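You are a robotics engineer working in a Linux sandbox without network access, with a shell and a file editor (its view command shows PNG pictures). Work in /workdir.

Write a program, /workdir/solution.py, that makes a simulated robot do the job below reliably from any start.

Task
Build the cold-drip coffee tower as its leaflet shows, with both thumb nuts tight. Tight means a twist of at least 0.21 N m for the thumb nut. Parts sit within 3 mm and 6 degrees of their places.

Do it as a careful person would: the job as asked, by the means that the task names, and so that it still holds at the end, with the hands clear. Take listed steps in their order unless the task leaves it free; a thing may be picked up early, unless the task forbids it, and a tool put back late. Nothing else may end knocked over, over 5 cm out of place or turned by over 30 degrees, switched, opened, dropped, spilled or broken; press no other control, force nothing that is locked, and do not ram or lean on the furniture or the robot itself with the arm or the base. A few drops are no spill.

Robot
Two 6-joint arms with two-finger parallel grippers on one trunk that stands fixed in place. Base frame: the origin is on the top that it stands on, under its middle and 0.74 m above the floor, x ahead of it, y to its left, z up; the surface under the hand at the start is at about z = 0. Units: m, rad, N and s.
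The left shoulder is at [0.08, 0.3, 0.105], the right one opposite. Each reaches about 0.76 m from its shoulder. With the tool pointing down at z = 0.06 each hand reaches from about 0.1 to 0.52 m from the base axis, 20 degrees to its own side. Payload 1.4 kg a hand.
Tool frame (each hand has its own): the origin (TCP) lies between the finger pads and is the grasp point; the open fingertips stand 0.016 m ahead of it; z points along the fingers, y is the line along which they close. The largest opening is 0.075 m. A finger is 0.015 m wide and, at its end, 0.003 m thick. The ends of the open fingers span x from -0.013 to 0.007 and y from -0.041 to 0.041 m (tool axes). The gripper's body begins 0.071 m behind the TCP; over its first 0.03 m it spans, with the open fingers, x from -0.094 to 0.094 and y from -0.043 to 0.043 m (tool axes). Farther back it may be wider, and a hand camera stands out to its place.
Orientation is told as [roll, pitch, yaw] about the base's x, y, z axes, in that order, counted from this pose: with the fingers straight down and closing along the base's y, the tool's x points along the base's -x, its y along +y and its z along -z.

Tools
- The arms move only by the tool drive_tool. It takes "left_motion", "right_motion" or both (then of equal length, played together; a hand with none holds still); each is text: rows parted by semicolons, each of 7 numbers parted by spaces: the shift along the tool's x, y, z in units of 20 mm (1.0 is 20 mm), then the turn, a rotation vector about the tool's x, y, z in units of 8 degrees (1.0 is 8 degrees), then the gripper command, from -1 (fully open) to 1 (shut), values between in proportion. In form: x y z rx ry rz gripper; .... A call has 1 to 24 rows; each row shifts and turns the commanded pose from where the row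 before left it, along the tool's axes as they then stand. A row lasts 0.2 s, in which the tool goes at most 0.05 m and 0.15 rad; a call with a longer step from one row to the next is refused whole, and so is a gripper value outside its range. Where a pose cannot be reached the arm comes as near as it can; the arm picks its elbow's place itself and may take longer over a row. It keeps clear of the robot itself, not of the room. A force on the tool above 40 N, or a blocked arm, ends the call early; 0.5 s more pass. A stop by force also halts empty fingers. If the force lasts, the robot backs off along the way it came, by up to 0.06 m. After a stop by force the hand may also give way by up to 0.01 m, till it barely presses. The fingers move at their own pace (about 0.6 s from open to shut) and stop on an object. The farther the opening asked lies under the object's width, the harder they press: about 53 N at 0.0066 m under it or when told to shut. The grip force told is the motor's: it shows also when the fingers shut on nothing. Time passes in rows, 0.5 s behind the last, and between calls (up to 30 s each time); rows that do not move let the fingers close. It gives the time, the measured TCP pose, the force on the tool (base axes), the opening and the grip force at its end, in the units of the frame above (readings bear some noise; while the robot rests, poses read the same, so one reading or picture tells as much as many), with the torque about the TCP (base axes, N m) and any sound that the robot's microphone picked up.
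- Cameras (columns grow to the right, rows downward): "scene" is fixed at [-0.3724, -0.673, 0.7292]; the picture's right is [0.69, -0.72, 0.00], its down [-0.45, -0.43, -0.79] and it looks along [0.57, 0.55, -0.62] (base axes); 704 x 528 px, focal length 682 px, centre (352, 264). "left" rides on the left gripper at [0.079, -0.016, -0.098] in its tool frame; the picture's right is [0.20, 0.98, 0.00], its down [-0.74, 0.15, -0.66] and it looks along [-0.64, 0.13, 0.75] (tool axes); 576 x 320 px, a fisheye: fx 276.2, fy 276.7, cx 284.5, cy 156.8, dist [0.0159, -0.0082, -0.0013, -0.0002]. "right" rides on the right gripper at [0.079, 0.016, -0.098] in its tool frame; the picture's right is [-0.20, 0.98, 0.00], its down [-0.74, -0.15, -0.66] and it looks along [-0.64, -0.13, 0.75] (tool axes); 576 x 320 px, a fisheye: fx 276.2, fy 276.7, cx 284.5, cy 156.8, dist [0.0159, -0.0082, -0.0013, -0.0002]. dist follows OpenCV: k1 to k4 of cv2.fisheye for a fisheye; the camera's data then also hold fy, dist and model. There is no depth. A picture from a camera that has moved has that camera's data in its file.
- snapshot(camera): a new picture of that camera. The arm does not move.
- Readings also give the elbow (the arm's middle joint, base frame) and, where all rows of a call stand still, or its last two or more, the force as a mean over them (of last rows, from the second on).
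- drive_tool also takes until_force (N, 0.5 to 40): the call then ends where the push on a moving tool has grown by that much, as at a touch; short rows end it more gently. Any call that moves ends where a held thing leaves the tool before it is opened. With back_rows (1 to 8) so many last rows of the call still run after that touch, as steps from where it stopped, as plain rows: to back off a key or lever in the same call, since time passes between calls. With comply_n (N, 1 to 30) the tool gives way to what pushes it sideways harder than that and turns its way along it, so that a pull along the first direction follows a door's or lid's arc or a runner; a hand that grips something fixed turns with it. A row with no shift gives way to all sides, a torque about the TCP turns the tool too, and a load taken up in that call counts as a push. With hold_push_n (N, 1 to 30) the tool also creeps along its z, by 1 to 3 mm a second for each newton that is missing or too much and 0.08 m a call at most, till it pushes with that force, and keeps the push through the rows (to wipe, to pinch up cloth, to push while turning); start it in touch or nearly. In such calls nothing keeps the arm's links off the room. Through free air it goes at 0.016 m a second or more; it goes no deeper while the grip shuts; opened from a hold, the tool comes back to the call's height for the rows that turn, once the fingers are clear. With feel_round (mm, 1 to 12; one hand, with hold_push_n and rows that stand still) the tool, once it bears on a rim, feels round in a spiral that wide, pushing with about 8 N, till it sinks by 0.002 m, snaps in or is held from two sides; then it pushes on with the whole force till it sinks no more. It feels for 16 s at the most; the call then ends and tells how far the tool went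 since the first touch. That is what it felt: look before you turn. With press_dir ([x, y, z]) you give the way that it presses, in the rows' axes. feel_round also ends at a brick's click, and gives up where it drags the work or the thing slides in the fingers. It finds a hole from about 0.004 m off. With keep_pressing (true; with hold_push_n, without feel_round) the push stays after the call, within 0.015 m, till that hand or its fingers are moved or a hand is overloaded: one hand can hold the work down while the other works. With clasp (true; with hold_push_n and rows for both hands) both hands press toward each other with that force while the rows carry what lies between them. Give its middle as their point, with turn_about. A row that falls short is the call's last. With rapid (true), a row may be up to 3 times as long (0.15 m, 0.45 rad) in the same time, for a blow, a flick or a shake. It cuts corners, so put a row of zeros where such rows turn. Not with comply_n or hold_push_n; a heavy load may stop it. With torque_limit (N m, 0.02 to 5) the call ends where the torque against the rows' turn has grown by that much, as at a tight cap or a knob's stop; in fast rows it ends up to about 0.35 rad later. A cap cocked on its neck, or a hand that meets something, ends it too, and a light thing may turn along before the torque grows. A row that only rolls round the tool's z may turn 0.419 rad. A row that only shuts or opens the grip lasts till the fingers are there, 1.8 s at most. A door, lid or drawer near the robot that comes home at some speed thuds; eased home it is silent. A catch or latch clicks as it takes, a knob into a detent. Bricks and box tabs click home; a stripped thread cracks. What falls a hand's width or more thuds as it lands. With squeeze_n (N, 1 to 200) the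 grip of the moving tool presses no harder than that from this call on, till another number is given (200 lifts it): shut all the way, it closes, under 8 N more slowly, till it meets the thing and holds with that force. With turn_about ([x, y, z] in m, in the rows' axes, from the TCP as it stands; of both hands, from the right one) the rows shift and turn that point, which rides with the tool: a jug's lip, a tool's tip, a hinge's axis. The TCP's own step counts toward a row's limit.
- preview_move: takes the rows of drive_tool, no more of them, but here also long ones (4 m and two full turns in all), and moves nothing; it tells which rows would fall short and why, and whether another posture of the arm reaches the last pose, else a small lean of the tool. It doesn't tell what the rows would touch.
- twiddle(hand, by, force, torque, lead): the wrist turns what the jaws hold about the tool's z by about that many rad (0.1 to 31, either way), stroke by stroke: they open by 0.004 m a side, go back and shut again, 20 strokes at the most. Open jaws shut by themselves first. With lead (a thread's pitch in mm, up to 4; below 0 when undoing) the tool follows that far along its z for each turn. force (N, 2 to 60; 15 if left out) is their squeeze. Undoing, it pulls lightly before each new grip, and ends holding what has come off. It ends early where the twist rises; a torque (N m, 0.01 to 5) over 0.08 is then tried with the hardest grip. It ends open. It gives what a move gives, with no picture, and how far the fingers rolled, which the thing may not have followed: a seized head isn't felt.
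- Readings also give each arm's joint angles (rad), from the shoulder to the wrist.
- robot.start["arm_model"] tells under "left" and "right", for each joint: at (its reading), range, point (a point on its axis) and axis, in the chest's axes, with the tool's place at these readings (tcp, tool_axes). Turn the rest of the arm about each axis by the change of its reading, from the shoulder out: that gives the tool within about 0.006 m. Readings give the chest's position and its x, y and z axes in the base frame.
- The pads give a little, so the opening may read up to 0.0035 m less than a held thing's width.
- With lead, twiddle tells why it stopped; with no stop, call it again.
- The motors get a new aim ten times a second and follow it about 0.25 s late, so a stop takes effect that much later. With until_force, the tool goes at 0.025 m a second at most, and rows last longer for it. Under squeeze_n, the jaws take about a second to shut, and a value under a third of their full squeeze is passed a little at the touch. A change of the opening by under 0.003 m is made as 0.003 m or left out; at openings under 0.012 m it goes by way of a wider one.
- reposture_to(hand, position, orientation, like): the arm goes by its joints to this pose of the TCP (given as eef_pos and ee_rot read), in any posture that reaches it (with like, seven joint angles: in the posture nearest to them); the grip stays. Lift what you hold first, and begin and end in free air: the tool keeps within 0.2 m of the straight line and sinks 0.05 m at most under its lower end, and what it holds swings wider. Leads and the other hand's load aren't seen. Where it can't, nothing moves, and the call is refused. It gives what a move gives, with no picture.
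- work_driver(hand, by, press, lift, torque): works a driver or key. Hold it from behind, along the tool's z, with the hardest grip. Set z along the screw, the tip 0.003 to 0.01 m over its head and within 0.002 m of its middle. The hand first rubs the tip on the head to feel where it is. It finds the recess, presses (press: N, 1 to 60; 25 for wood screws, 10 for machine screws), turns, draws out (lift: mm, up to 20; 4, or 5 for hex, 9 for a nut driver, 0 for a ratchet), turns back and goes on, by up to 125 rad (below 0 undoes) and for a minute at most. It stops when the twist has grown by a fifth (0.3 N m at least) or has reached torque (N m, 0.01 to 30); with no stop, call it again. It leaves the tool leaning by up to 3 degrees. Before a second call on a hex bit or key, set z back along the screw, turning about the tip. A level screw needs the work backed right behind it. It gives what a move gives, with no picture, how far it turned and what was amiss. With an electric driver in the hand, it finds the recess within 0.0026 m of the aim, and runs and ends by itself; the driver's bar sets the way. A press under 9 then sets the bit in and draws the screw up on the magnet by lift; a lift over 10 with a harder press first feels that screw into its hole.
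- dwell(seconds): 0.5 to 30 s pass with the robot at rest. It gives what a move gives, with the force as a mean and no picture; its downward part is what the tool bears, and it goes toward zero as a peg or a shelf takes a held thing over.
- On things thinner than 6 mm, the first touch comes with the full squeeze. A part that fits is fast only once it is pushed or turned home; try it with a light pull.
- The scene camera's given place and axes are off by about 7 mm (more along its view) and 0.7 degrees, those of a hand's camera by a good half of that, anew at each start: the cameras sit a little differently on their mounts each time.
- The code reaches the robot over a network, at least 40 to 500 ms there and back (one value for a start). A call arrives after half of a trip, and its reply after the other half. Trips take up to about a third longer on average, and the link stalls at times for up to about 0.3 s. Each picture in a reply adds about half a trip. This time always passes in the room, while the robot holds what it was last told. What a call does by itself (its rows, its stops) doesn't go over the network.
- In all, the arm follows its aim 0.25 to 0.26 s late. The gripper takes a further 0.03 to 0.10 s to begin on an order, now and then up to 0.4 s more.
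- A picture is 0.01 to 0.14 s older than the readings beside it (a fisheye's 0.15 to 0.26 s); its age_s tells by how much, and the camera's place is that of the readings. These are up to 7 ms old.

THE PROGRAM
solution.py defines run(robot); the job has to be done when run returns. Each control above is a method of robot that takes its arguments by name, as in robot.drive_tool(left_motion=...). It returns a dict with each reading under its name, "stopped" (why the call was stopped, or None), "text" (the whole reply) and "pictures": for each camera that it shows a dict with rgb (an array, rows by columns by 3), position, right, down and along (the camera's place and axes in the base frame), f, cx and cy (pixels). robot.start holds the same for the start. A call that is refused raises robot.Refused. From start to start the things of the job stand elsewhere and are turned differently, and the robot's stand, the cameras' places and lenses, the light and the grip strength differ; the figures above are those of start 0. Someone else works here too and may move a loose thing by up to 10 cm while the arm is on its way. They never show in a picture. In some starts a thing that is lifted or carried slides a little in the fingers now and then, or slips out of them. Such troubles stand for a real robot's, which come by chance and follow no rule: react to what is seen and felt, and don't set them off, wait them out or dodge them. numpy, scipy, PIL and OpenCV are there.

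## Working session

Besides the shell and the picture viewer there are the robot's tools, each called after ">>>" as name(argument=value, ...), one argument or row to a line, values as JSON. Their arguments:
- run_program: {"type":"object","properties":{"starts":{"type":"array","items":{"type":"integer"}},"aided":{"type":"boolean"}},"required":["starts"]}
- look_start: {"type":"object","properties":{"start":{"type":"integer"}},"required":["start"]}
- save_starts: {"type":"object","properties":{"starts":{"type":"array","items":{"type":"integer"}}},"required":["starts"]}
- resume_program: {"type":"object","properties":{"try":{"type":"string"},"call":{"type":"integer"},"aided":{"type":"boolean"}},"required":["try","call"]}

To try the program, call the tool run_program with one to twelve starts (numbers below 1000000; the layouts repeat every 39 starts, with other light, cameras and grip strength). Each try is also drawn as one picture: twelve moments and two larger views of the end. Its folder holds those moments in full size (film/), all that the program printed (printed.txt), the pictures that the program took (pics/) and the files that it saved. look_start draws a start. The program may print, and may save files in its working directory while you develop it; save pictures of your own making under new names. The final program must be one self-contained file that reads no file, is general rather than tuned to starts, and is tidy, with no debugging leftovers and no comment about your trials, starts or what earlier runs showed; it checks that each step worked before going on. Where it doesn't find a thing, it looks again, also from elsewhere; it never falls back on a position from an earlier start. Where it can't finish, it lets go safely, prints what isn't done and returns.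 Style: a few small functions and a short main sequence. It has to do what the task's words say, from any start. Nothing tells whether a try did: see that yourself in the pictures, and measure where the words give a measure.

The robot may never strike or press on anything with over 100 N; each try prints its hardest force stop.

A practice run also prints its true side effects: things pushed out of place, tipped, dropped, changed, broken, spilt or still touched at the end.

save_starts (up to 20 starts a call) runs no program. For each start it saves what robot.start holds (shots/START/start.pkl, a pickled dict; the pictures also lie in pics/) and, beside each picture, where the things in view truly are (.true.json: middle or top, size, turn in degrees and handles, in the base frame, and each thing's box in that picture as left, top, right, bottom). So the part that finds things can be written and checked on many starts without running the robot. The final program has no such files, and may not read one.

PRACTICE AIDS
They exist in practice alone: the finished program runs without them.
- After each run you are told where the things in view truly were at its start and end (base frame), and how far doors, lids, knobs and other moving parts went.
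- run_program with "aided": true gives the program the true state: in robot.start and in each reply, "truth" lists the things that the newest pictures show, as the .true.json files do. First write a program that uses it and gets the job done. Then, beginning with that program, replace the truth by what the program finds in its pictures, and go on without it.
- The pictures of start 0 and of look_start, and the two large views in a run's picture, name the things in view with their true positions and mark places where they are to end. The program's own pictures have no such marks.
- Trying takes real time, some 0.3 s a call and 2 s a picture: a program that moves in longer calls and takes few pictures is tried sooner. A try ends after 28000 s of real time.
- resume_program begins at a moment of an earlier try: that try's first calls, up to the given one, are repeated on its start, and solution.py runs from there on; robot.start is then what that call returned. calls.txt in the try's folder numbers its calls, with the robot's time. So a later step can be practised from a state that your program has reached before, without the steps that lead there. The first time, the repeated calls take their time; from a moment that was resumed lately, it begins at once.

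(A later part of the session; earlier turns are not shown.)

```bash
cd /workdir; cat src/c_arm.py src/d_see.py
```

```text
# ---------------------------------------------------------------- the arms

OPEN, SHUT = .075, .004
# How far each joint trails its command, unloaded and for each N m; the links' weights and their places.
DRAG = np.array([[7, 3, 5, 11, 11.5, 14.5], [0, 2.3, 2.3, 4.5, 12, 0]]) * 1e-3
WEIGHTS = [(0, 0, 0, 0), (9.8, 0, 0, .13), (8.8, -.06, 0, .13), (4.4, -.04, 0, .06), (3.9, 0, 0, .03), (6.9, .005, 0, .08)]
# How far an arm may truly be from its readings: joint offsets, backlash, sag, a slowly changing
# rest, the shift and turn of its stand, and those of the camera on its mount.
SPREAD = np.r_[.02, .02, .03, .04, .04, .04, [.003] * 6, 1e-5, .03, .03, .06, .1, .3,
               [.001] * 6, [.003] * 3, .015, .02, 1e-5, [.003] * 3, [.005] * 3]
WOBBLE, STAND, MOUNT = slice(18, 24), slice(24, 30), slice(30, 36)


class Arm:
    """One arm: its readings, its last command, and what is known of its friction and errors."""

    def __init__(self, name, start):
        self.name, self.side = name, SIDES[name]
        self.plan = shift(.06, .3 * self.side, .105)
        self.errors, self.held, self.opening, self.aim = np.zeros(len(SPREAD)), None, OPEN, None
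        self.leads, self.way, self.gains, self.grasp = np.zeros((2, 6)), np.zeros(6), np.ones(3, np.float32), None
        self.read(start)
        picture = start['pictures'][name]
        camera = shift(*picture['position'])
        camera[:3, :3] = Rotation.from_matrix(np.c_[picture['right'], picture['down'], picture['along']]).as_matrix()
        self.mount = inv(self.pose) @ camera

    def read(self, reply):
        told = shift(*reply[self.name + '_eef_pos'])
        told[:3, :3] = Rotation.from_euler('xyz', reply[self.name + '_ee_rot']).as_matrix()
        self.reading = solve(self.plan, told @ DOWN)
        self.aim = self.reading if self.aim is None else self.aim
        self.width = reply[self.name + '_gripper_width']
        self.force, self.torque = reply[self.name + '_force'], reply[self.name + '_wrist_torque']
        self.correct()

    def error_map(self, q, lead):
        """The joints' errors for a unit of each of the arm's error terms."""
        motion = twists(self.plan, q)
        centre = carry(frames(self.plan, q)[-1], np.array([[-.04, 0, -.1]]))[0]
        weight = -(motion[2] + np.cross(motion[3:].T, centre)[:, 2])
        return np.hstack([np.eye(6), np.diag(-np.tanh(lead / .004)), np.diag(weight), np.eye(6)])

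    def correct(self):
        """Works out the true joint angles and tool pose from the readings."""
        self.map = self.error_map(self.reading, self.aim - self.reading)
        self.q = self.reading + self.map @ self.errors[:WOBBLE.stop]
        self.stand = self.plan @ nudge(self.errors[STAND])
        self.pose = frames(self.stand, self.q)[-1]

    @property
    def camera(self):
        """The camera's pose in the tool frame."""
        return self.mount @ nudge(self.errors[MOUNT])

    def slack(self, q):
        """How far true joint angles are inside their useful ranges; -1 where there are none."""
        bend, q = q[..., 2], q - self.errors[:6]
        out = .02 + .264 * np.sin(q[..., 1]) + .252 * np.sin(q[..., 1] + bend - .24) + .074 * np.sin(q[..., 1:4].sum(-1))
        return np.nan_to_num(np.min([np.minimum(q - LOW, HIGH - q).min(-1), bend - .5, 2.75 - bend, 4 * out - .15], 0), nan=-1)

    def within_reach(self, path):
        """A joint path as far as the arm can follow it."""
        slack = self.slack(path)
        return path[:max(2, np.argmin(np.r_[slack > min(.02, slack[0] - .02), False]))]

    def drag(self, q):
        """The lead that the command needs to move each joint down, and up."""
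        chain, motion = frames(self.plan, q), twists(self.plan, q)
        moments = [weight * carry(frame, np.array([place]))[0] for frame, (weight, *place) in zip(chain, WEIGHTS)]
        beyond = np.cumsum(np.c_[moments, np.array(WEIGHTS)[:, 0]][::-1], 0)[::-1]
        load = motion[2] * beyond[:, 3] + np.cross(motion[3:].T, beyond[:, :3])[:, 2]
        return np.outer([-1, 1], DRAG[0] + DRAG[1] * abs(load)) + self.leads

    def command(self, q, lead):
        """The command that holds the joints at true angles with this lead."""
        return np.clip(q + lead - self.error_map(q, lead) @ self.errors[:WOBBLE.stop], LOW + .025, HIGH - .025)

    def aims(self, path):
        """The commands that take the joints along a true path in spite of their friction."""
        lead, last, out = self.aim - self.reading, self.q, []
        for q in path:
            moving = np.clip(lead + 10 * (q - last), *self.drag(q))
            lead, self.way = np.where(abs(q - last) > 1e-5, moving, lead), np.where(abs(q - last) > 1e-5, np.sign(q - last), self.way)
            out.append(self.command(q, lead))
            last = q
        return out

    def spaced(self, aims):
        """These commands, with more between them wherever a step is too long for a row."""
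        out = [self.aim]
        for aim in aims:
            step = step_of(inv(frames(self.plan, out[-1])[-1]) @ frames(self.plan, aim)[-1])
            out.extend(np.linspace(out[-1], aim, 2 + int(max(norm(step[:3]) / .047, norm(step[3:]) / .14)))[1:])
        return out[1:]

    def learn(self, moved, gain):
        """Takes the friction that the joints showed in the last free move into the next ones."""
        surprise = self.aim - self.reading - self.drag(self.q)
        self.leads += gain * np.clip(surprise, -.012, .012) * (moved & (np.outer([-1, 1], self.way) > 0))

    def rows(self, aims):
        """The text of drive_tool for these commands."""
        poses = frames(self.plan, np.array([self.aim] + list(aims)))[-1]
        steps = step_of(inv(poses[:-1]) @ poses[1:]) / np.repeat([.02, 8 * DEG], 3)
        return '; '.join(' '.join('%.6f' % value for value in [*step, 1 - 2 * self.opening / OPEN]) for step in steps)

    def things(self, q=None, opening=None):
        """The arm's gripper and links as things in the way."""
        chain = frames(self.stand, self.q if q is None else q)
        gripper = Thing('hand', chain[-1], hand(self.side, round((opening or self.width) / MM)))
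        return [gripper] + [Thing('link', chain[joint] @ pose, [solid]) for joint, pose, solid in LIMBS]


def paced(path, pace=1.):
    """Samples a dense joint path at the rate of rows, easing in and out."""
    poses = frames(shift(), path)[-1]
    steps = step_of(inv(poses[:-1]) @ poses[1:])
    cost = np.max([norm(steps[:, :3], axis=1) / .04, norm(steps[:, 3:], axis=1) / .11,
                   abs(np.diff(path, axis=0)).max(1) / .16], 0)
    along = np.r_[0, np.cumsum(cost / pace + 1e-9)]
    beat = np.arange(int(along[-1]) + 4)
    speed = np.minimum(np.minimum((beat + 1) / 3, ((len(beat) - beat) / 4) ** 2), 1)
    marks = np.cumsum(speed) / speed.sum() * along[-1]
    return np.stack([np.interp(marks, along, joint) for joint in path.T], 1)


def between(a, b, gap=.03):
    return np.linspace(a, b, 2 + int(abs(b - a).max() / gap))


def straight(arm, start, end, gap=.004):
    """The joint path of a straight move of the tool."""
    step = step_of(inv(start) @ end)
    count = 2 + int(max(norm(step[:3]), .1 * norm(step[3:])) / gap)
    return solve(arm.stand, np.array([start @ nudge(step * part) for part in np.linspace(0, 1, count)]))


# ---------------------------------------------------------------- keeping clear

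class Space:
    """Tells how much room an arm has to spare, with its fingers at any of some openings and with a load.

    The margins that it keeps shrink with the caution, from 1 down to 0.
    """
    FAR, BERTH = .025, .055

    def __init__(self, arm, things, openings, load=(), caution=1.):
        self.arm, self.solids, self.floor, self.caution = arm, [], min(.01, arm.slack(arm.q) - .02), caution
        for thing in things:
            berth = self.BERTH * (thing.kind in ('hand', 'link'))
            for solid in thing.solids:
                points = carry(thing.pose, solid.points)
                self.solids.append((solid, inv(thing.pose), berth, points.min(0) - self.FAR - berth, points.max(0) + self.FAR + berth))
        points = np.vstack([solid.points for opening in openings for solid in hand(arm.side, round(opening / MM))] + list(load))
        margins = np.minimum(.001 + .06 * np.hypot(points[:, 0], points[:, 2] - .012), .007)
        cells = np.where(margins < .003, .002, np.where(margins < .006, .007, .011))[:, None]
        chosen = np.unique(np.c_[(points / cells).round(), cells], axis=0, return_index=True)[1]
        self.points, self.margins = points[chosen], margins[chosen] * (.3 + .7 * caution)
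        self.balls = [(joint, carry(pose, np.linspace([0, 0, 0], [0, 0, solid.high + solid.low], 2 + int(solid.high / .035))),
                       solid.radius + .005 * caution) for joint, pose, solid in LIMBS]

    def room(self, points, margins):
        """The least distance of each set of points from the things, less the points' margins."""
        flat, reach = points.reshape(-1, 3), np.max(margins)
        columns, least = flat.T.copy(), np.minimum(flat[:, 2], self.FAR + reach)
        lowest, highest = columns.min(1) - reach, columns.max(1) + reach
        for solid, into, berth, low, high in self.solids:
            if (lowest < high).all() and (highest > low).all():
                near = np.flatnonzero(((columns > low[:, None] - reach) & (columns < high[:, None] + reach)).all(0))
                least[near] = np.minimum(least[near], solid.distance(carry(into, flat[near])) - berth)
        return (least.reshape(points.shape[:-1]) - margins).min(-1)

    def __call__(self, q):
        shape, q = np.shape(q)[:-1], np.reshape(q, (-1, 6))
        out = np.full(len(q), -1.)
        able = np.flatnonzero(self.arm.slack(q) > self.floor)
        for part in (able[i:i + 40] for i in range(0, len(able), 40)):
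            chain = frames(self.arm.stand, q[part])
            points = carry(chain[-1], self.points)
            links = [self.room(carry(chain[joint], centres), radius) for joint, centres, radius in self.balls]
            x, y, z = np.moveaxis(carry(inv(chain[1]), points[:, ::5]), -1, 0)
            own = np.sqrt(x ** 2 + y ** 2 + (z - np.clip(z, -.02, .27)) ** 2).min(1) - .062 - .006 * self.caution
            foot = norm(points[:, ::5] - [.06, .3 * self.arm.side, .04], axis=-1).min(1) - .105 - .01 * self.caution
            out[part] = np.min([self.room(points, self.margins), own, foot] + links, 0)
        return out.reshape(shape)


def route(space, start, goal, rng):
    """Corners of a clear joint path, by growing a tree from either end."""
    ends = np.array([start, goal])
    rooms = space(ends)

    def clear(a, b):
        path = between(a, b, .025)
        away = abs(path[:, None] - ends).max(-1)
        need = np.minimum((np.minimum(rooms, .003) - .001 + .05 * away).min(1), .012)
        return all((space(path[i::4]) >= need[i::4]).all() for i in range(min(4, len(path))))

    def branch(tree, q):
        node = min(tree, key=lambda node: norm(node[-1] - q))
        return node + [q] if clear(node[-1], q) else None

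    trees = [[[start]], [[goal]]]
    path = [start, goal] if clear(start, goal) else None
    for attempt in range(1500):
        if path:
            break
        grown, other = trees[attempt % 2], trees[1 - attempt % 2]
        node = grown[rng.integers(len(grown))][-1]
        lifted = solve(space.arm.stand, shift(*rng.normal([0, 0, .07], .04)) @ frames(space.arm.stand, node)[-1])
        q = lifted if attempt % 3 == 0 else node + rng.normal([0, -.2, -.2, 0, 0, 0], .3) * rng.uniform(.2, 1.5)
        limb = space(q) > .005 and branch(grown, q)
        if limb:
            grown.append(limb)
            rest = branch(other, q)
            path = rest and (limb + rest[-2::-1])[::1 - 2 * (attempt % 2)]
    if not path:
        raise Trouble('no clear way for the %s arm' % space.arm.name)
    corners = [0]
    while corners[-1] < len(path) - 1:
        corners.append(next(j for j in range(len(path) - 1, 0, -1) if j == corners[-1] + 1 or clear(path[corners[-1]], path[j])))
    return [path[i] for i in corners]


# ---------------------------------------------------------------- pictures

# Each material's mean and spread in red against blue, in greenness and in brightness, all as logarithms.
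TINTS = {
    'blue': [(-.42, .028, 4.85), (.05, .016, .3)], 'table': [(.41, .066, 5.), (.08, .02, .3)],
    'wood': [(.5, -.018, 4.25), (.16, .026, .4)], 'brass': [(1.15, .32, 4.35), (.32, .11, .5)],
    'glass': [(-.15, .085, 5.1), (.12, .028, .3)], 'orange': [(.74, .087, 5.), (.09, .024, .32)],
    'steel': [(-.06, 0, 4.7), (.1, .025, .5)], 'dark': [(-.04, 0, 3.7), (.11, .028, .45)],
    'paper': [(.06, .025, 5.25), (.08, .02, .25)]}
COLOURS = [*TINTS, 'vague']
ALIKE = [('steel', 'dark', .7), ('dark', 'steel', .3), ('glass', 'paper', .3)]
GAMMA = 2.
BLUE = np.array([100, 128, 152])


def materials(rgb):
    """For each pixel, how likely it shows each material."""
    red, green, blue = np.log(np.moveaxis(rgb, -1, 0) + 8)
    tint = np.array([red - blue, green - (red + blue) / 2, (red + green + blue) / 3])
    likely = np.array([(1 + sum(((value - mean) / spread) ** 2 for value, mean, spread in zip(tint, *each)) / 6) ** -4.5
                       / float(np.prod(each[1])) for each in TINTS.values()])
    likely /= likely.sum(0) + 3
    for material, like, part in ALIKE:
        likely[COLOURS.index(material)] += part * likely[COLOURS.index(like)] * (1 - likely[COLOURS.index(material)])
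    return np.moveaxis(likely, 0, -1)


def balance(views):
    """The gains that give the board its usual blue in these pictures of one camera."""
    seen = []
    for view in views:
        pixels = np.mgrid[40:536:4, 2:320:4].reshape(2, -1).T
        rays = view.rays(pixels) @ view.pose[:3, :3].T
        ground = view.pose[:3, 3] + rays * (view.pose[2, 3] / np.maximum(-rays[:, 2:], 1e-3))
        rgb = view.rgb[pixels[:, 1], pixels[:, 0]].astype(float)
        seen.append(rgb[(abs(ground[:, :2] - [.32, 0]) < [.2, .6]).all(1) & (rgb[:, 2] > 1.18 * rgb[:, 0] + 4)])
    return np.float32(BLUE / np.median(np.vstack(seen), 0))


class View:
    """A hand camera's picture, with the state of the robot when it was taken."""

    def __init__(self, arm, picture, arms):
        self.arm, self.rgb = arm, picture['rgb']
        self.focal, self.centre = np.array([picture['f'], picture['fy']]), np.array([picture['cx'], picture['cy']])
        self.lens = np.r_[picture['dist'][::-1], 1]
        self.joints = {each: (each.reading, each.map) for each in arms}
        self.limbs = arm.things()[:3] + [thing for each in arms if each is not arm for thing in each.things()]
        self.noise = np.zeros(6)
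        self.locate()

    @cached_property
    def image(self):
        return np.uint16(np.minimum(cv2.GaussianBlur((self.rgb * self.arm.gains) ** GAMMA, (0, 0), .6), 65535))

    @cached_property
    def materials(self):
        return np.vstack([np.uint8(255 * materials(np.float32(strip) ** (1 / GAMMA))) for strip in np.split(self.image, 8)])

    def inside(self, pixels):
        return (abs(pixels - self.centre) < self.centre - 4).all(-1) & (norm(pixels - self.centre, axis=-1) < 290)

    def tool(self, arm):
        """An arm's tool pose, and its motion for a unit of each of the arm's errors but the mount's."""
        reading, error_map = self.joints[arm]
        q = reading + error_map @ arm.errors[:WOBBLE.stop] + self.noise * (arm is self.arm)
        return frames(arm.stand, q)[-1], np.hstack([twists(arm.stand, q) @ error_map, adjoint(arm.stand)])

    def locate(self):
        """Sets the camera's pose, and gives its motion for a unit of each of the arm's error terms."""
        tool, motion = self.tool(self.arm)
        self.pose, self.limbs[0].local = tool @ self.arm.camera, tool
        return np.hstack([motion, adjoint(self.pose)])

    def pixels(self, points):
        """Where points of the base frame lie in the picture."""
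        points = (points - self.pose[:3, 3]) @ self.pose[:3, :3]
        out = np.hypot(points[:, 0], points[:, 1]) + 1e-12
        angle = np.minimum(np.arctan2(out, points[:, 2]), 1.5)
        return points[:, :2] * (angle * np.polyval(self.lens, angle ** 2) / out)[:, None] * self.focal + self.centre

    def rays(self, pixels):
        """The lines of sight of pixels, in the camera's axes."""
        flat = (pixels - self.centre) / self.focal
        angle = out = norm(flat, axis=1) + 1e-12
        for _ in range(4):
            angle = out / np.polyval(self.lens, angle ** 2)
        return np.c_[flat * (np.sin(angle) / out)[:, None], np.cos(angle)]

    def pose_of(self, thing):
        return self.tool(thing.holder)[0] @ thing.local if thing.holder in self.joints else thing.pose

    def cast(self, things, rays):
        """The distance, thing's number and colour that each ray from the camera meets first."""
        reach, owner, colour = np.full(len(rays), np.inf), np.full(len(rays), -1), np.full(len(rays), -1)
        intos = inv([self.pose_of(thing) for thing in things]) @ self.pose
        middles = ((np.array([thing.middle for thing in things]) - intos[:, :3, 3])[:, None] @ intos[:, :3, :3])[:, 0]
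        clear = (middles ** 2).sum(1) - [thing.radius ** 2 for thing in things]
        for number in np.flatnonzero((clear < 0) | ((middles @ rays.T).max(1, initial=0) ** 2 > clear)):
            met, shown = things[number].meet(intos[number, :3, 3], rays @ intos[number, :3, :3].T)
            first = met < reach
            reach[first], owner[first], colour[first] = met[first], number, shown[first]
        return reach, owner, colour

    def own_hand(self):
        """The pixels that the camera's own fingers and palm cover."""
        mask = np.zeros(self.rgb.shape[:2], np.uint8)
        for solid in self.limbs[0].solids[:5]:
            spots = self.pixels(carry(self.limbs[0].pose, solid.points))
            cv2.fillConvexPoly(mask, cv2.convexHull(spots.round().astype(np.int32)), 1)
        return mask


def matches(views):
    """Features seen in two pictures: the pictures' numbers and the two lines of sight."""
    sift = cv2.SIFT_create(1200, contrastThreshold=.012, enable_precise_upscale=True)
    features, pairs = [], []
    for view in views:
        free = np.uint8(cv2.dilate(view.own_hand(), np.ones((25, 25))) == 0)
        free[:, :30] = free[:, -35:] = 0
        spots, marks = sift.detectAndCompute(cv2.cvtColor(view.rgb, cv2.COLOR_RGB2GRAY), free)
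        features.append((view.rays(np.array([spot.pt for spot in spots])), np.sqrt(marks / marks.sum(1)[:, None])))
    for i, (rays, marks) in enumerate(features):
        for j, (other_rays, other_marks) in enumerate(features[:i]):
            gaps = 2 - 2 * marks @ other_marks.T
            best, two = gaps.argmin(1), np.partition(gaps, 1, axis=1)
            good = (two[:, 0] < .55 * two[:, 1]) & (gaps.argmin(0)[best] == np.arange(len(best)))
            if good.sum() >= 8:
                pairs.append(np.c_[np.tile([i, j], (good.sum(), 1)), rays[good], other_rays[best[good]]])
    return np.vstack(pairs)


def calibrate(arms, views):
    """Sets the arms' errors so that the lines of sight of matched features meet; gives their covariance."""
    pairs = matches(views)
    first, second = pairs[:, :2].T.astype(int)
    size, columns = len(SPREAD), (pairs[:, :2, None].astype(int) * 6 + np.arange(6)).ravel()
    spread = np.r_[SPREAD, SPREAD, np.tile(SPREAD[WOBBLE], len(views))]
    state = np.zeros(len(spread))
    for turn in range(22):
        motion = np.zeros((len(views), 6, len(state)))
        for i, view in enumerate(views):
            own = view.locate()
            motion[i, :, arms.index(view.arm) * size:][:, :size] = own
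            motion[i, :, 2 * size + 6 * i:][:, :6] = own[:, WOBBLE]
        poses = np.array([view.pose for view in views])
        a, b = [(poses[index, :3, :3] @ rays[..., None])[..., 0] for index, rays in ((first, pairs[:, 2:5]), (second, pairs[:, 5:]))]
        from_a, from_b = poses[first, :3, 3], poses[second, :3, 3]
        across_a, across_b = np.cross(from_b - from_a, a), np.cross(b, from_b - from_a)
        scale = norm(np.c_[across_a, across_b], axis=1)
        miss = (across_a * b).sum(1) / scale
        pull = np.cross(a, b) - (miss / scale)[:, None] * (np.cross(a, across_a) + np.cross(across_b, b))
        slope = np.c_[-pull, np.cross(a, across_b) - np.cross(from_a, pull), pull, np.cross(b, across_a) + np.cross(from_b, pull)]
        width = max(.0015, .05 * .75 ** turn)
        weight = 1 / (1 + (miss / width) ** 2) / width
        slope = sparse.csr_matrix(((slope * (weight / scale)[:, None]).ravel(), columns, np.arange(len(miss) + 1) * 12),
                                  (len(miss), 6 * len(views)))
        motion = motion.reshape(-1, len(state))
        information = motion.T @ (slope.T @ slope).toarray() @ motion + np.diag(spread ** -2)
        state -= np.linalg.solve(information, motion.T @ (slope.T @ (miss * weight)) + state / spread ** 2)
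        for arm, errors in zip(arms, state[:2 * size].reshape(2, -1)):
            arm.errors = errors.copy()
            arm.correct()
        for view, noise in zip(views, state[2 * size:].reshape(-1, 6)):
            view.noise = noise
    for view in views:
        view.locate()
    return inv(information)[:2 * size, :2 * size]
```

```bash
cd /workdir; cat src/e_fit.py src/f_rig.py
```

```text
# ---------------------------------------------------------------- fitting outlines

class Outline:
    """The edges that things should show in a view, and the edges found near them."""

    def __init__(self, view, things, scene):
        self.view = view
        eye, scene = view.pose[:3, 3], things + [each for each in scene if each not in things] + view.limbs
        lines = []
        for number, thing in enumerate(things):
            pose = view.pose_of(thing)
            gap = max(norm(pose[:3, 3] - eye), .1) * GAPS.get(thing.kind, .012)
            parts = [line for solid in thing.solids for line in solid.edges(carry(inv(pose), eye[None])[0], gap)]
            points, ways = map(np.vstack, zip(*parts))
            lines.append(np.c_[carry(pose, points), ways @ pose[:3, :3].T, np.full(len(points), number)])
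        lines = np.vstack(lines)
        lines = lines[view.inside(view.pixels(lines[:, :3]))]
        self.points, self.owner = lines[:, :3], lines[:, 6].astype(int)
        self.pixels = view.pixels(self.points)
        self.normals = unit(view.pixels(self.points + 1e-5 * lines[:, 3:6]) - self.pixels)[:, ::-1] * [1, -1]
        own, self.colours = self.sides(scene, .2)
        self.expected = np.where(own, self.colours, -1)
        self.keep(own.any(1) & (self.colours[:, 0] != self.colours[:, 1]) & (self.colours.max(1) < len(TINTS)))
        self.keep((self.sides(scene, 1.8)[1] == self.colours).all(1))
        slope = np.stack([((view.pixels(self.points + step) - self.pixels) * self.normals).sum(1)
                          for step in 1e-5 * np.eye(3)], 1) / 1e-5
        self.slope = np.c_[slope, np.cross(self.points, slope)]

    def keep(self, chosen):
        for name, values in vars(self).items():
            if isinstance(values, np.ndarray):
                setattr(self, name, values[chosen])

    def across(self, offsets):
        return self.pixels[:, None] + np.reshape(offsets, (-1, 1)) * self.normals[:, None]

    def sides(self, scene, offset):
        """On either side of each edge point: whether its own thing shows there, and the colour."""
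        rays = self.view.rays(self.across([-offset, offset]).reshape(-1, 2))
        _, owner, colour = self.view.cast(scene, rays)
        return owner.reshape(-1, 2) == self.owner[:, None], colour.reshape(-1, 2)

    def search(self, reach):
        """Sets the offsets and strengths of the likeliest edges within reach pixels of each point."""
        offsets = np.arange(-reach - 3, reach + 3.1)
        spots = np.float32(self.across(offsets))
        profile = np.stack([ndimage.map_coordinates(plane, spots.T[::-1], np.float32, order=1, mode='nearest').T
                            for plane in self.view.image.transpose(2, 0, 1)], -1)
        change = norm(profile[:, 2:] - profile[:, :-2], axis=-1)
        before, here, after = change[:, 1:-3], change[:, 2:-2], change[:, 3:-1]
        profile **= 1 / GAMMA
        contrast = ((profile[:, 4:-2] - profile[:, 2:-4]) ** 2).sum(-1)
        strength = (here > before) * (here >= after) * contrast / (contrast + 12 ** 2) * self.view.inside(spots[:, 3:-3])
        found = offsets[3:-3] + (after - before) / np.maximum(4 * here - 2 * (before + after), 1e-6)
        self.sharp = np.minimum((strength * np.exp(-found ** 2)).sum(1), 1)
        likely, rows = materials(profile), np.arange(len(profile))
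        ends = likely[:, 1:-5], likely[:, 5:-1]
        for side in 0, 1:
            inner, outer = [end[rows, :, self.expected[:, side]] for end in (ends[side], ends[1 - side])]
            agrees = np.clip(1.5 * (inner - outer) + .3 * inner + .03, 0, 1)
            strength *= np.where(self.expected[:, side, None] >= 0, agrees, 1)
        best = np.argsort(-strength * np.exp(-(offsets[3:-3] / reach) ** 2), axis=1)[:, :4]
        self.found, self.strength = np.take_along_axis(found, best, 1), np.take_along_axis(strength, best, 1)


# The angle between edge points as the camera sees them, where it is not the usual one, and their noise in pixels.
GAPS, NOISE = {'board': .04, 'nut': .006, 'leaflet': .04}, 2.


def fit(views, things, scene, arms, covariance, rounds):
    """Moves the things, and the arms' errors, so that the outlines meet their edges in the views.

    The state holds the errors of each arm, then a small step of each thing. Gives its new covariance
    and, for each thing, how many of its edge points were in view, which part of them was found
    in its colours, and which part in any colours.
    """
    size, errors, poses = len(SPREAD), [arm.errors for arm in arms], [thing.local for thing in things]
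    state, prior, doubt = np.zeros(len(covariance)), inv(covariance), covariance
    for turn in range(rounds):
        slopes, outlines = [], []
        for view in views:
            motion = np.zeros((len(things), 6, len(state)))
            for number, thing in enumerate(things):
                motion[number, :, size * len(arms) + 6 * number:][:, :6] = adjoint(view.pose_of(thing))
                if thing.holder in arms:
                    motion[number, :, size * arms.index(thing.holder):][:, :MOUNT.start] = view.tool(thing.holder)[1]
                elif thing.holder in things:
                    motion[number, :, size * len(arms) + 6 * things.index(thing.holder):][:, :6] = adjoint(thing.holder.pose)
            if view.arm in arms:
                motion[:, :, size * arms.index(view.arm):][:, :, :size] -= view.locate()
            outline = Outline(view, things, scene)
            slope = np.zeros((len(outline.owner), len(state)))
            for number in np.unique(outline.owner):
                slope[outline.owner == number] = outline.slope[outline.owner == number] @ motion[number]
            outline.doubt = np.minimum(np.sqrt((slope @ doubt * slope).sum(1)), 12) * (1 if turn == 0 else 2) + .3 * (rounds - turn)
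            outline.search(int(4 + 2.2 * outline.doubt.max(initial=0)))
            slopes.append(slope)
            outlines.append(outline)
        slope, start = np.vstack(slopes), state
        found, strength, sharp, widths, owner = [np.concatenate([getattr(outline, name) for outline in outlines])
                                                 for name in ('found', 'strength', 'sharp', 'doubt', 'owner')]
        for cooling in 1, 1, .7, .5, .35, .2, .1, 0, 0:
            width = np.hypot(.7, widths * cooling)[:, None]
            share = strength * np.exp(-((found - (slope @ (state - start))[:, None]) / width) ** 2 / 2)
            trust = share.sum(1) / (share.sum(1) + .15)
            target = (share * found).sum(1) / (share.sum(1) + 1e-12) + slope @ start
            weighted = slope.T * trust / (NOISE ** 2 + (widths * cooling) ** 2)
            doubt = inv(prior + weighted @ slope)
            state = doubt @ (weighted @ target)
        for arm, old, step in zip(arms, errors, state[:size * len(arms)].reshape(-1, size)):
            arm.errors = old + step
            arm.correct()
        for thing, old, step in zip(things, poses, state[size * len(arms):].reshape(-1, 6)):
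            thing.local = old @ nudge(step)
    counts = np.bincount(owner, minlength=len(things))
    parts = [np.bincount(owner, each, len(things)) / np.maximum(counts, 1) for each in (trust, sharp)]
    return (doubt + doubt.T) / 2, dict(zip(things, zip(counts, *parts)))


# ---------------------------------------------------------------- the robot

# Joint angles of the left arm, mirrored for the right, from which the cameras cover the table.
SURVEY = np.array([
    [0, -.09, 1.25, 1.36, 0, 0], [-.6, -.3, 1.45, 1.35, -.1, -.8], [-.73, -.66, 1.79, 1.21, -.36, -1.61],
    [-.09, -.31, 1.66, 1.24, .46, -1.9], [.55, -.85, 1.98, 1.3, .57, -1.9], [1.18, -.52, 1.82, 1.4, .63, -1.9],
    [.7, -.23, 1.48, 1.47, .83, -1.9], [.7, -.45, 1.5, 1.4, .35, .1], [1.03, -.25, 1.47, 1.21, .2, 1.9],
    [.15, .11, 1.41, 1.47, -.77, 1.78], [-.06, -.61, 1.83, 1.27, -.7, 1.86], [-.89, -.71, 1.95, 1.43, -.69, 1.9],
    [-.99, -.33, 1.66, 1.47, -.61, 1.9], [-.47, -.27, 1.45, 1.35, -.07, .97]])
PARK = np.array([1.2, .4, 1, 1.35, 0, 0])


def mirrored(arm, q):
    return q * [arm.side, 1, 1, 1, arm.side, arm.side]


class Rig:
    """The robot and what it knows of the things around it."""

    def __init__(self, robot):
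        self.robot, self.rng = robot, np.random.default_rng(0)
        self.arms = [Arm(name, robot.start) for name in SIDES]
        self.things, self.support, self.covariance = [], {}, np.diag(np.tile(SPREAD, 2) ** 2)
        self.lost, self.setbacks, self.caution = [], 0, 1.
        self.mast = Thing('mast', spin(1, -.2))
        self.fixed = [Thing('table', shift()), self.mast] + [Thing('foot', shift(.06, .3 * side)) for side in (1, -1)]

    def other(self, arm):
        return self.arms[arm is self.arms[0]]

    def one(self, kind):
        return next(thing for thing in self.things + self.lost if thing.kind == kind)

    def call(self, control, aims, **arguments):
        """Uses a control that leaves some arms with new commands, and takes in the readings."""
        try:
            reply = getattr(self.robot, control)(**arguments)
        except self.robot.Refused as refusal:
            raise Stopped(refusal) from None
        for number, arm in enumerate(self.arms):
            before, arm.aim = arm.reading, aims.get(arm, arm.aim)
            arm.read(reply)
            keep, wobble = np.exp(-norm(arm.reading - before) / .25), number * len(SPREAD) + np.r_[WOBBLE]
            self.covariance[wobble] *= keep
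            self.covariance[:, wobble] *= keep
            self.covariance[wobble, wobble] += (1 - keep ** 2) * SPREAD[WOBBLE] ** 2
            arm.errors[WOBBLE] *= keep
            arm.correct()
        return reply

    # ---- moving

    def drive(self, aims, **options):
        """Plays commands, given for each arm that moves."""
        aims = {arm: arm.spaced(each) for arm, each in aims.items()}
        length = max(map(len, aims.values()))
        for i in range(0, length, 24):
            parts = {arm: (each + each[-1:] * length)[i:min(i + 24, length)] for arm, each in aims.items()}
            rows = {arm.name + '_motion': arm.rows(part) for arm, part in parts.items()}
            reply = self.call('drive_tool', {arm: part[-1] for arm, part in parts.items()}, **rows, **options)
            if reply['stopped'] or any('out of reach' in key for key in reply):
                self.relax()
                raise Stopped(reply['stopped'] or 'a pose was out of reach')

    def relax(self):
        """Makes the places where the arms stand their commands; a stop of one arm resets those of both."""
        aims = {arm: np.clip(arm.reading, LOW + .005, HIGH - .005) for arm in self.arms}
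        for arm in self.arms:
            pose = frames(arm.plan, aims[arm])[-1] @ DOWN
            self.call('reposture_to', aims, hand=arm.name, position=pose[:3, 3].tolist(),
                      orientation=Rotation.from_matrix(pose[:3, :3]).as_euler('xyz').tolist())

    def follow(self, arm, *paths, pace=1., free=True, **options):
        """Takes an arm along dense joint paths, one after the other."""
        if not np.isfinite(np.vstack(paths)).all():
            raise Trouble('a pose is out of reach')
        path = np.vstack([paced(each, pace) for each in paths])
        self.drive({arm: arm.aims([*path, path[-1]])}, **options)
        if free:
            arm.learn(abs(path[-1] - path[max(-6, -len(path))]) > .01, .3)

    def slide(self, arm, goal, **options):
        self.follow(arm, straight(arm, arm.pose, goal), **options)

    def retreat(self, arm, distance):
        """Draws a hand back and up, as far as the arm allows."""
        self.follow(arm, arm.within_reach(straight(arm, arm.pose, backed(arm.pose, distance))), pace=.7, free=False)

    def creep(self, arm, goal, points, tolerance):
        """Brings an arm the last millimetres to a tool pose, judged at some points, reversing few joints."""
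        target = solve(arm.stand, goal)
        weights = [np.c_[np.eye(3), np.cross(point, np.eye(3))] * [[1], [1], [.4]] / len(points) ** .5 for point in points]
        effect = np.vstack(weights + [.04 * np.eye(6)[3:]]) @ twists(arm.stand, target)
        levers, stuck = norm(effect, axis=0), np.zeros(6, bool)
        for _ in range(4):
            miss = effect @ (target - arm.q)
            if not norm(miss) > tolerance:
                break
            options = []
            for flips in np.ndindex(*[2] * 6):
                way = np.where(arm.way < 0, -1, 1) * (1 - 2 * np.array(flips))
                step, rest = nnls(np.vstack([effect * way, np.diag(.15 * levers)]), np.r_[miss, np.zeros(6)])
                options.append((np.hypot(rest, .0015 * norm(levers * flips)), step * way))
            step = min(options, key=lambda option: option[0])[1]
            step[abs(step) * levers < .05 * MM] = 0
            way, before = np.sign(step), arm.reading
            turned = np.where(way < 0, *arm.drag(arm.q)) - .002 * way
            lead = np.where(way * arm.way < 0, turned, arm.aim - arm.reading + .0015 * way * stuck)
            lead = np.clip(lead, *arm.drag(arm.q) + [[-.012], [.012]])
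            arm.way = np.where(way, way, arm.way)
            self.drive({arm: [arm.command(arm.q + step, lead)] * 2})
            moved = (arm.reading - before) * way
            stuck = moved < .3 * abs(step)
            arm.learn(moved > .0012, .6)

    def space(self, arm, openings=None, more=()):
        things = [thing for thing in self.things if thing is not arm.held]
        load = [carry(arm.held.local, arm.held.points)] if arm.held else []
        things += [self.mast] + self.other(arm).things() + list(more)
        return Space(arm, things, [arm.width] if openings is None else openings, load)

    def travel(self, arm, goal, opening=None):
        """Takes an arm to joint angles by a clear way; the fingers move only where they have room."""
        if opening and abs(opening - arm.opening) > MM:
            here, there = self.space(arm, np.linspace(arm.width, opening, 4))(np.array([arm.q, goal]))
            if here < .003:
                self.travel(arm, goal if there > .003 else mirrored(arm, PARK))
            wide = arm.opening
            self.grip(arm, opening)
            if arm.width > opening + .005:
                self.grip(arm, wide)
                self.retreat(arm, .04)
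                raise Trouble('something is between the fingers')
        if abs(goal - arm.q).max() > .04:
            corners = route(self.space(arm), arm.q, goal, self.rng)
            self.follow(arm, *map(between, corners, corners[1:]))

    def grip(self, arm, opening, **options):
        arm.opening = opening
        try:
            self.drive({arm: [arm.aim]}, **options)
        except Stopped:
            self.drive({arm: [arm.aim]}, **options)

    # ---- seeing

    def snap(self, arm):
        return View(arm, self.robot.snapshot(camera=arm.name)['pictures'][arm.name], self.arms)

    def survey(self):
        """Raises both hands and takes pictures from all round."""
        self.relax()
        views = []
        for q in [None, *SURVEY]:
            goals = {arm: arm.q - [0, 0, .65, 0, 0, 0] if q is None else mirrored(arm, q) for arm in self.arms}
            paths = {arm: paced(between(arm.q, goal)) for arm, goal in goals.items()}
            self.drive({arm: arm.aims([*path, path[-1]]) for arm, path in paths.items()})
            for arm in self.arms:
                arm.opening = SHUT
                if q is not None:
                    views.append(self.snap(arm))
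        return views

    def doubt(self, thing, spread, frame=None, fresh=False):
        """Adds doubt about a thing's pose, in the axes of a frame given in its own; fresh forgets the old."""
        if thing not in self.things:
            self.things.append(thing)
            self.covariance = block_diag(self.covariance, np.zeros((6, 6)))
        own = 2 * len(SPREAD) + 6 * self.things.index(thing) + np.arange(6)
        if fresh:
            self.covariance[own] = self.covariance[:, own] = 0
        root = (np.eye(6) if frame is None else adjoint(frame)) * np.multiply(spread, [MM] * 3 + [DEG] * 3)
        self.covariance[np.ix_(own, own)] += root @ root.T + 1e-12 * np.eye(6)

    def loosen(self, thing, amount, fresh=False):
        """Adds doubt in every direction, such that a thing's surface may be off by about so many mm."""
        angle = amount * MM / norm(thing.points - thing.middle, axis=1).mean() / DEG
        level = thing.pose[2, 2] > np.cos(DEG) and not fresh
        self.doubt(thing, np.array([amount] * 3 + [angle] * 3) * [1, 1, 1 - level / 2, 1 - .9 * level, 1 - .9 * level, 1], shift(*thing.middle), fresh)

    def lose(self, thing):
        """Forgets where a thing is."""
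        own = 2 * len(SPREAD) + 6 * self.things.index(thing) + np.arange(6)
        self.covariance = np.delete(np.delete(self.covariance, own, 0), own, 1)
        if thing.holder in self.arms:
            thing.holder.held = None
        thing.local, thing.holder, thing.missed = thing.pose, None, 0
        self.things.remove(thing)
        self.lost.append(thing)

    def fasten(self, thing, holder):
        """Lets a thing ride on another from now on."""
        thing.local, thing.holder = inv(holder.pose) @ thing.pose, holder
        self.loosen(thing, .5, fresh=True)

    def absorb(self, views, rounds=4):
        """Brings the arms' errors and all poses up to date with some pictures."""
        self.covariance, found = fit(views, self.things, self.things + self.fixed, self.arms, self.covariance, rounds)
        self.found = found  # DEV
        self.support = {thing: (count, max(coloured, .7 * sharp)) for thing, (count, coloured, sharp) in found.items()}

    def look(self, *arms, first=None):
        """Takes in a new picture from each of some hands, and notes the things that fail to show in them."""
        for thing in self.things:
            self.doubt(thing, (.1, .1, .03, .02, .02, .05))
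        views = [self.snap(arm) for arm in arms]
        if first:
            first(views)
        self.absorb(views)
        for thing, (count, support) in self.support.items():
            thing.missed = max(0, thing.missed + min(count, 80) * (.25 - support))
```

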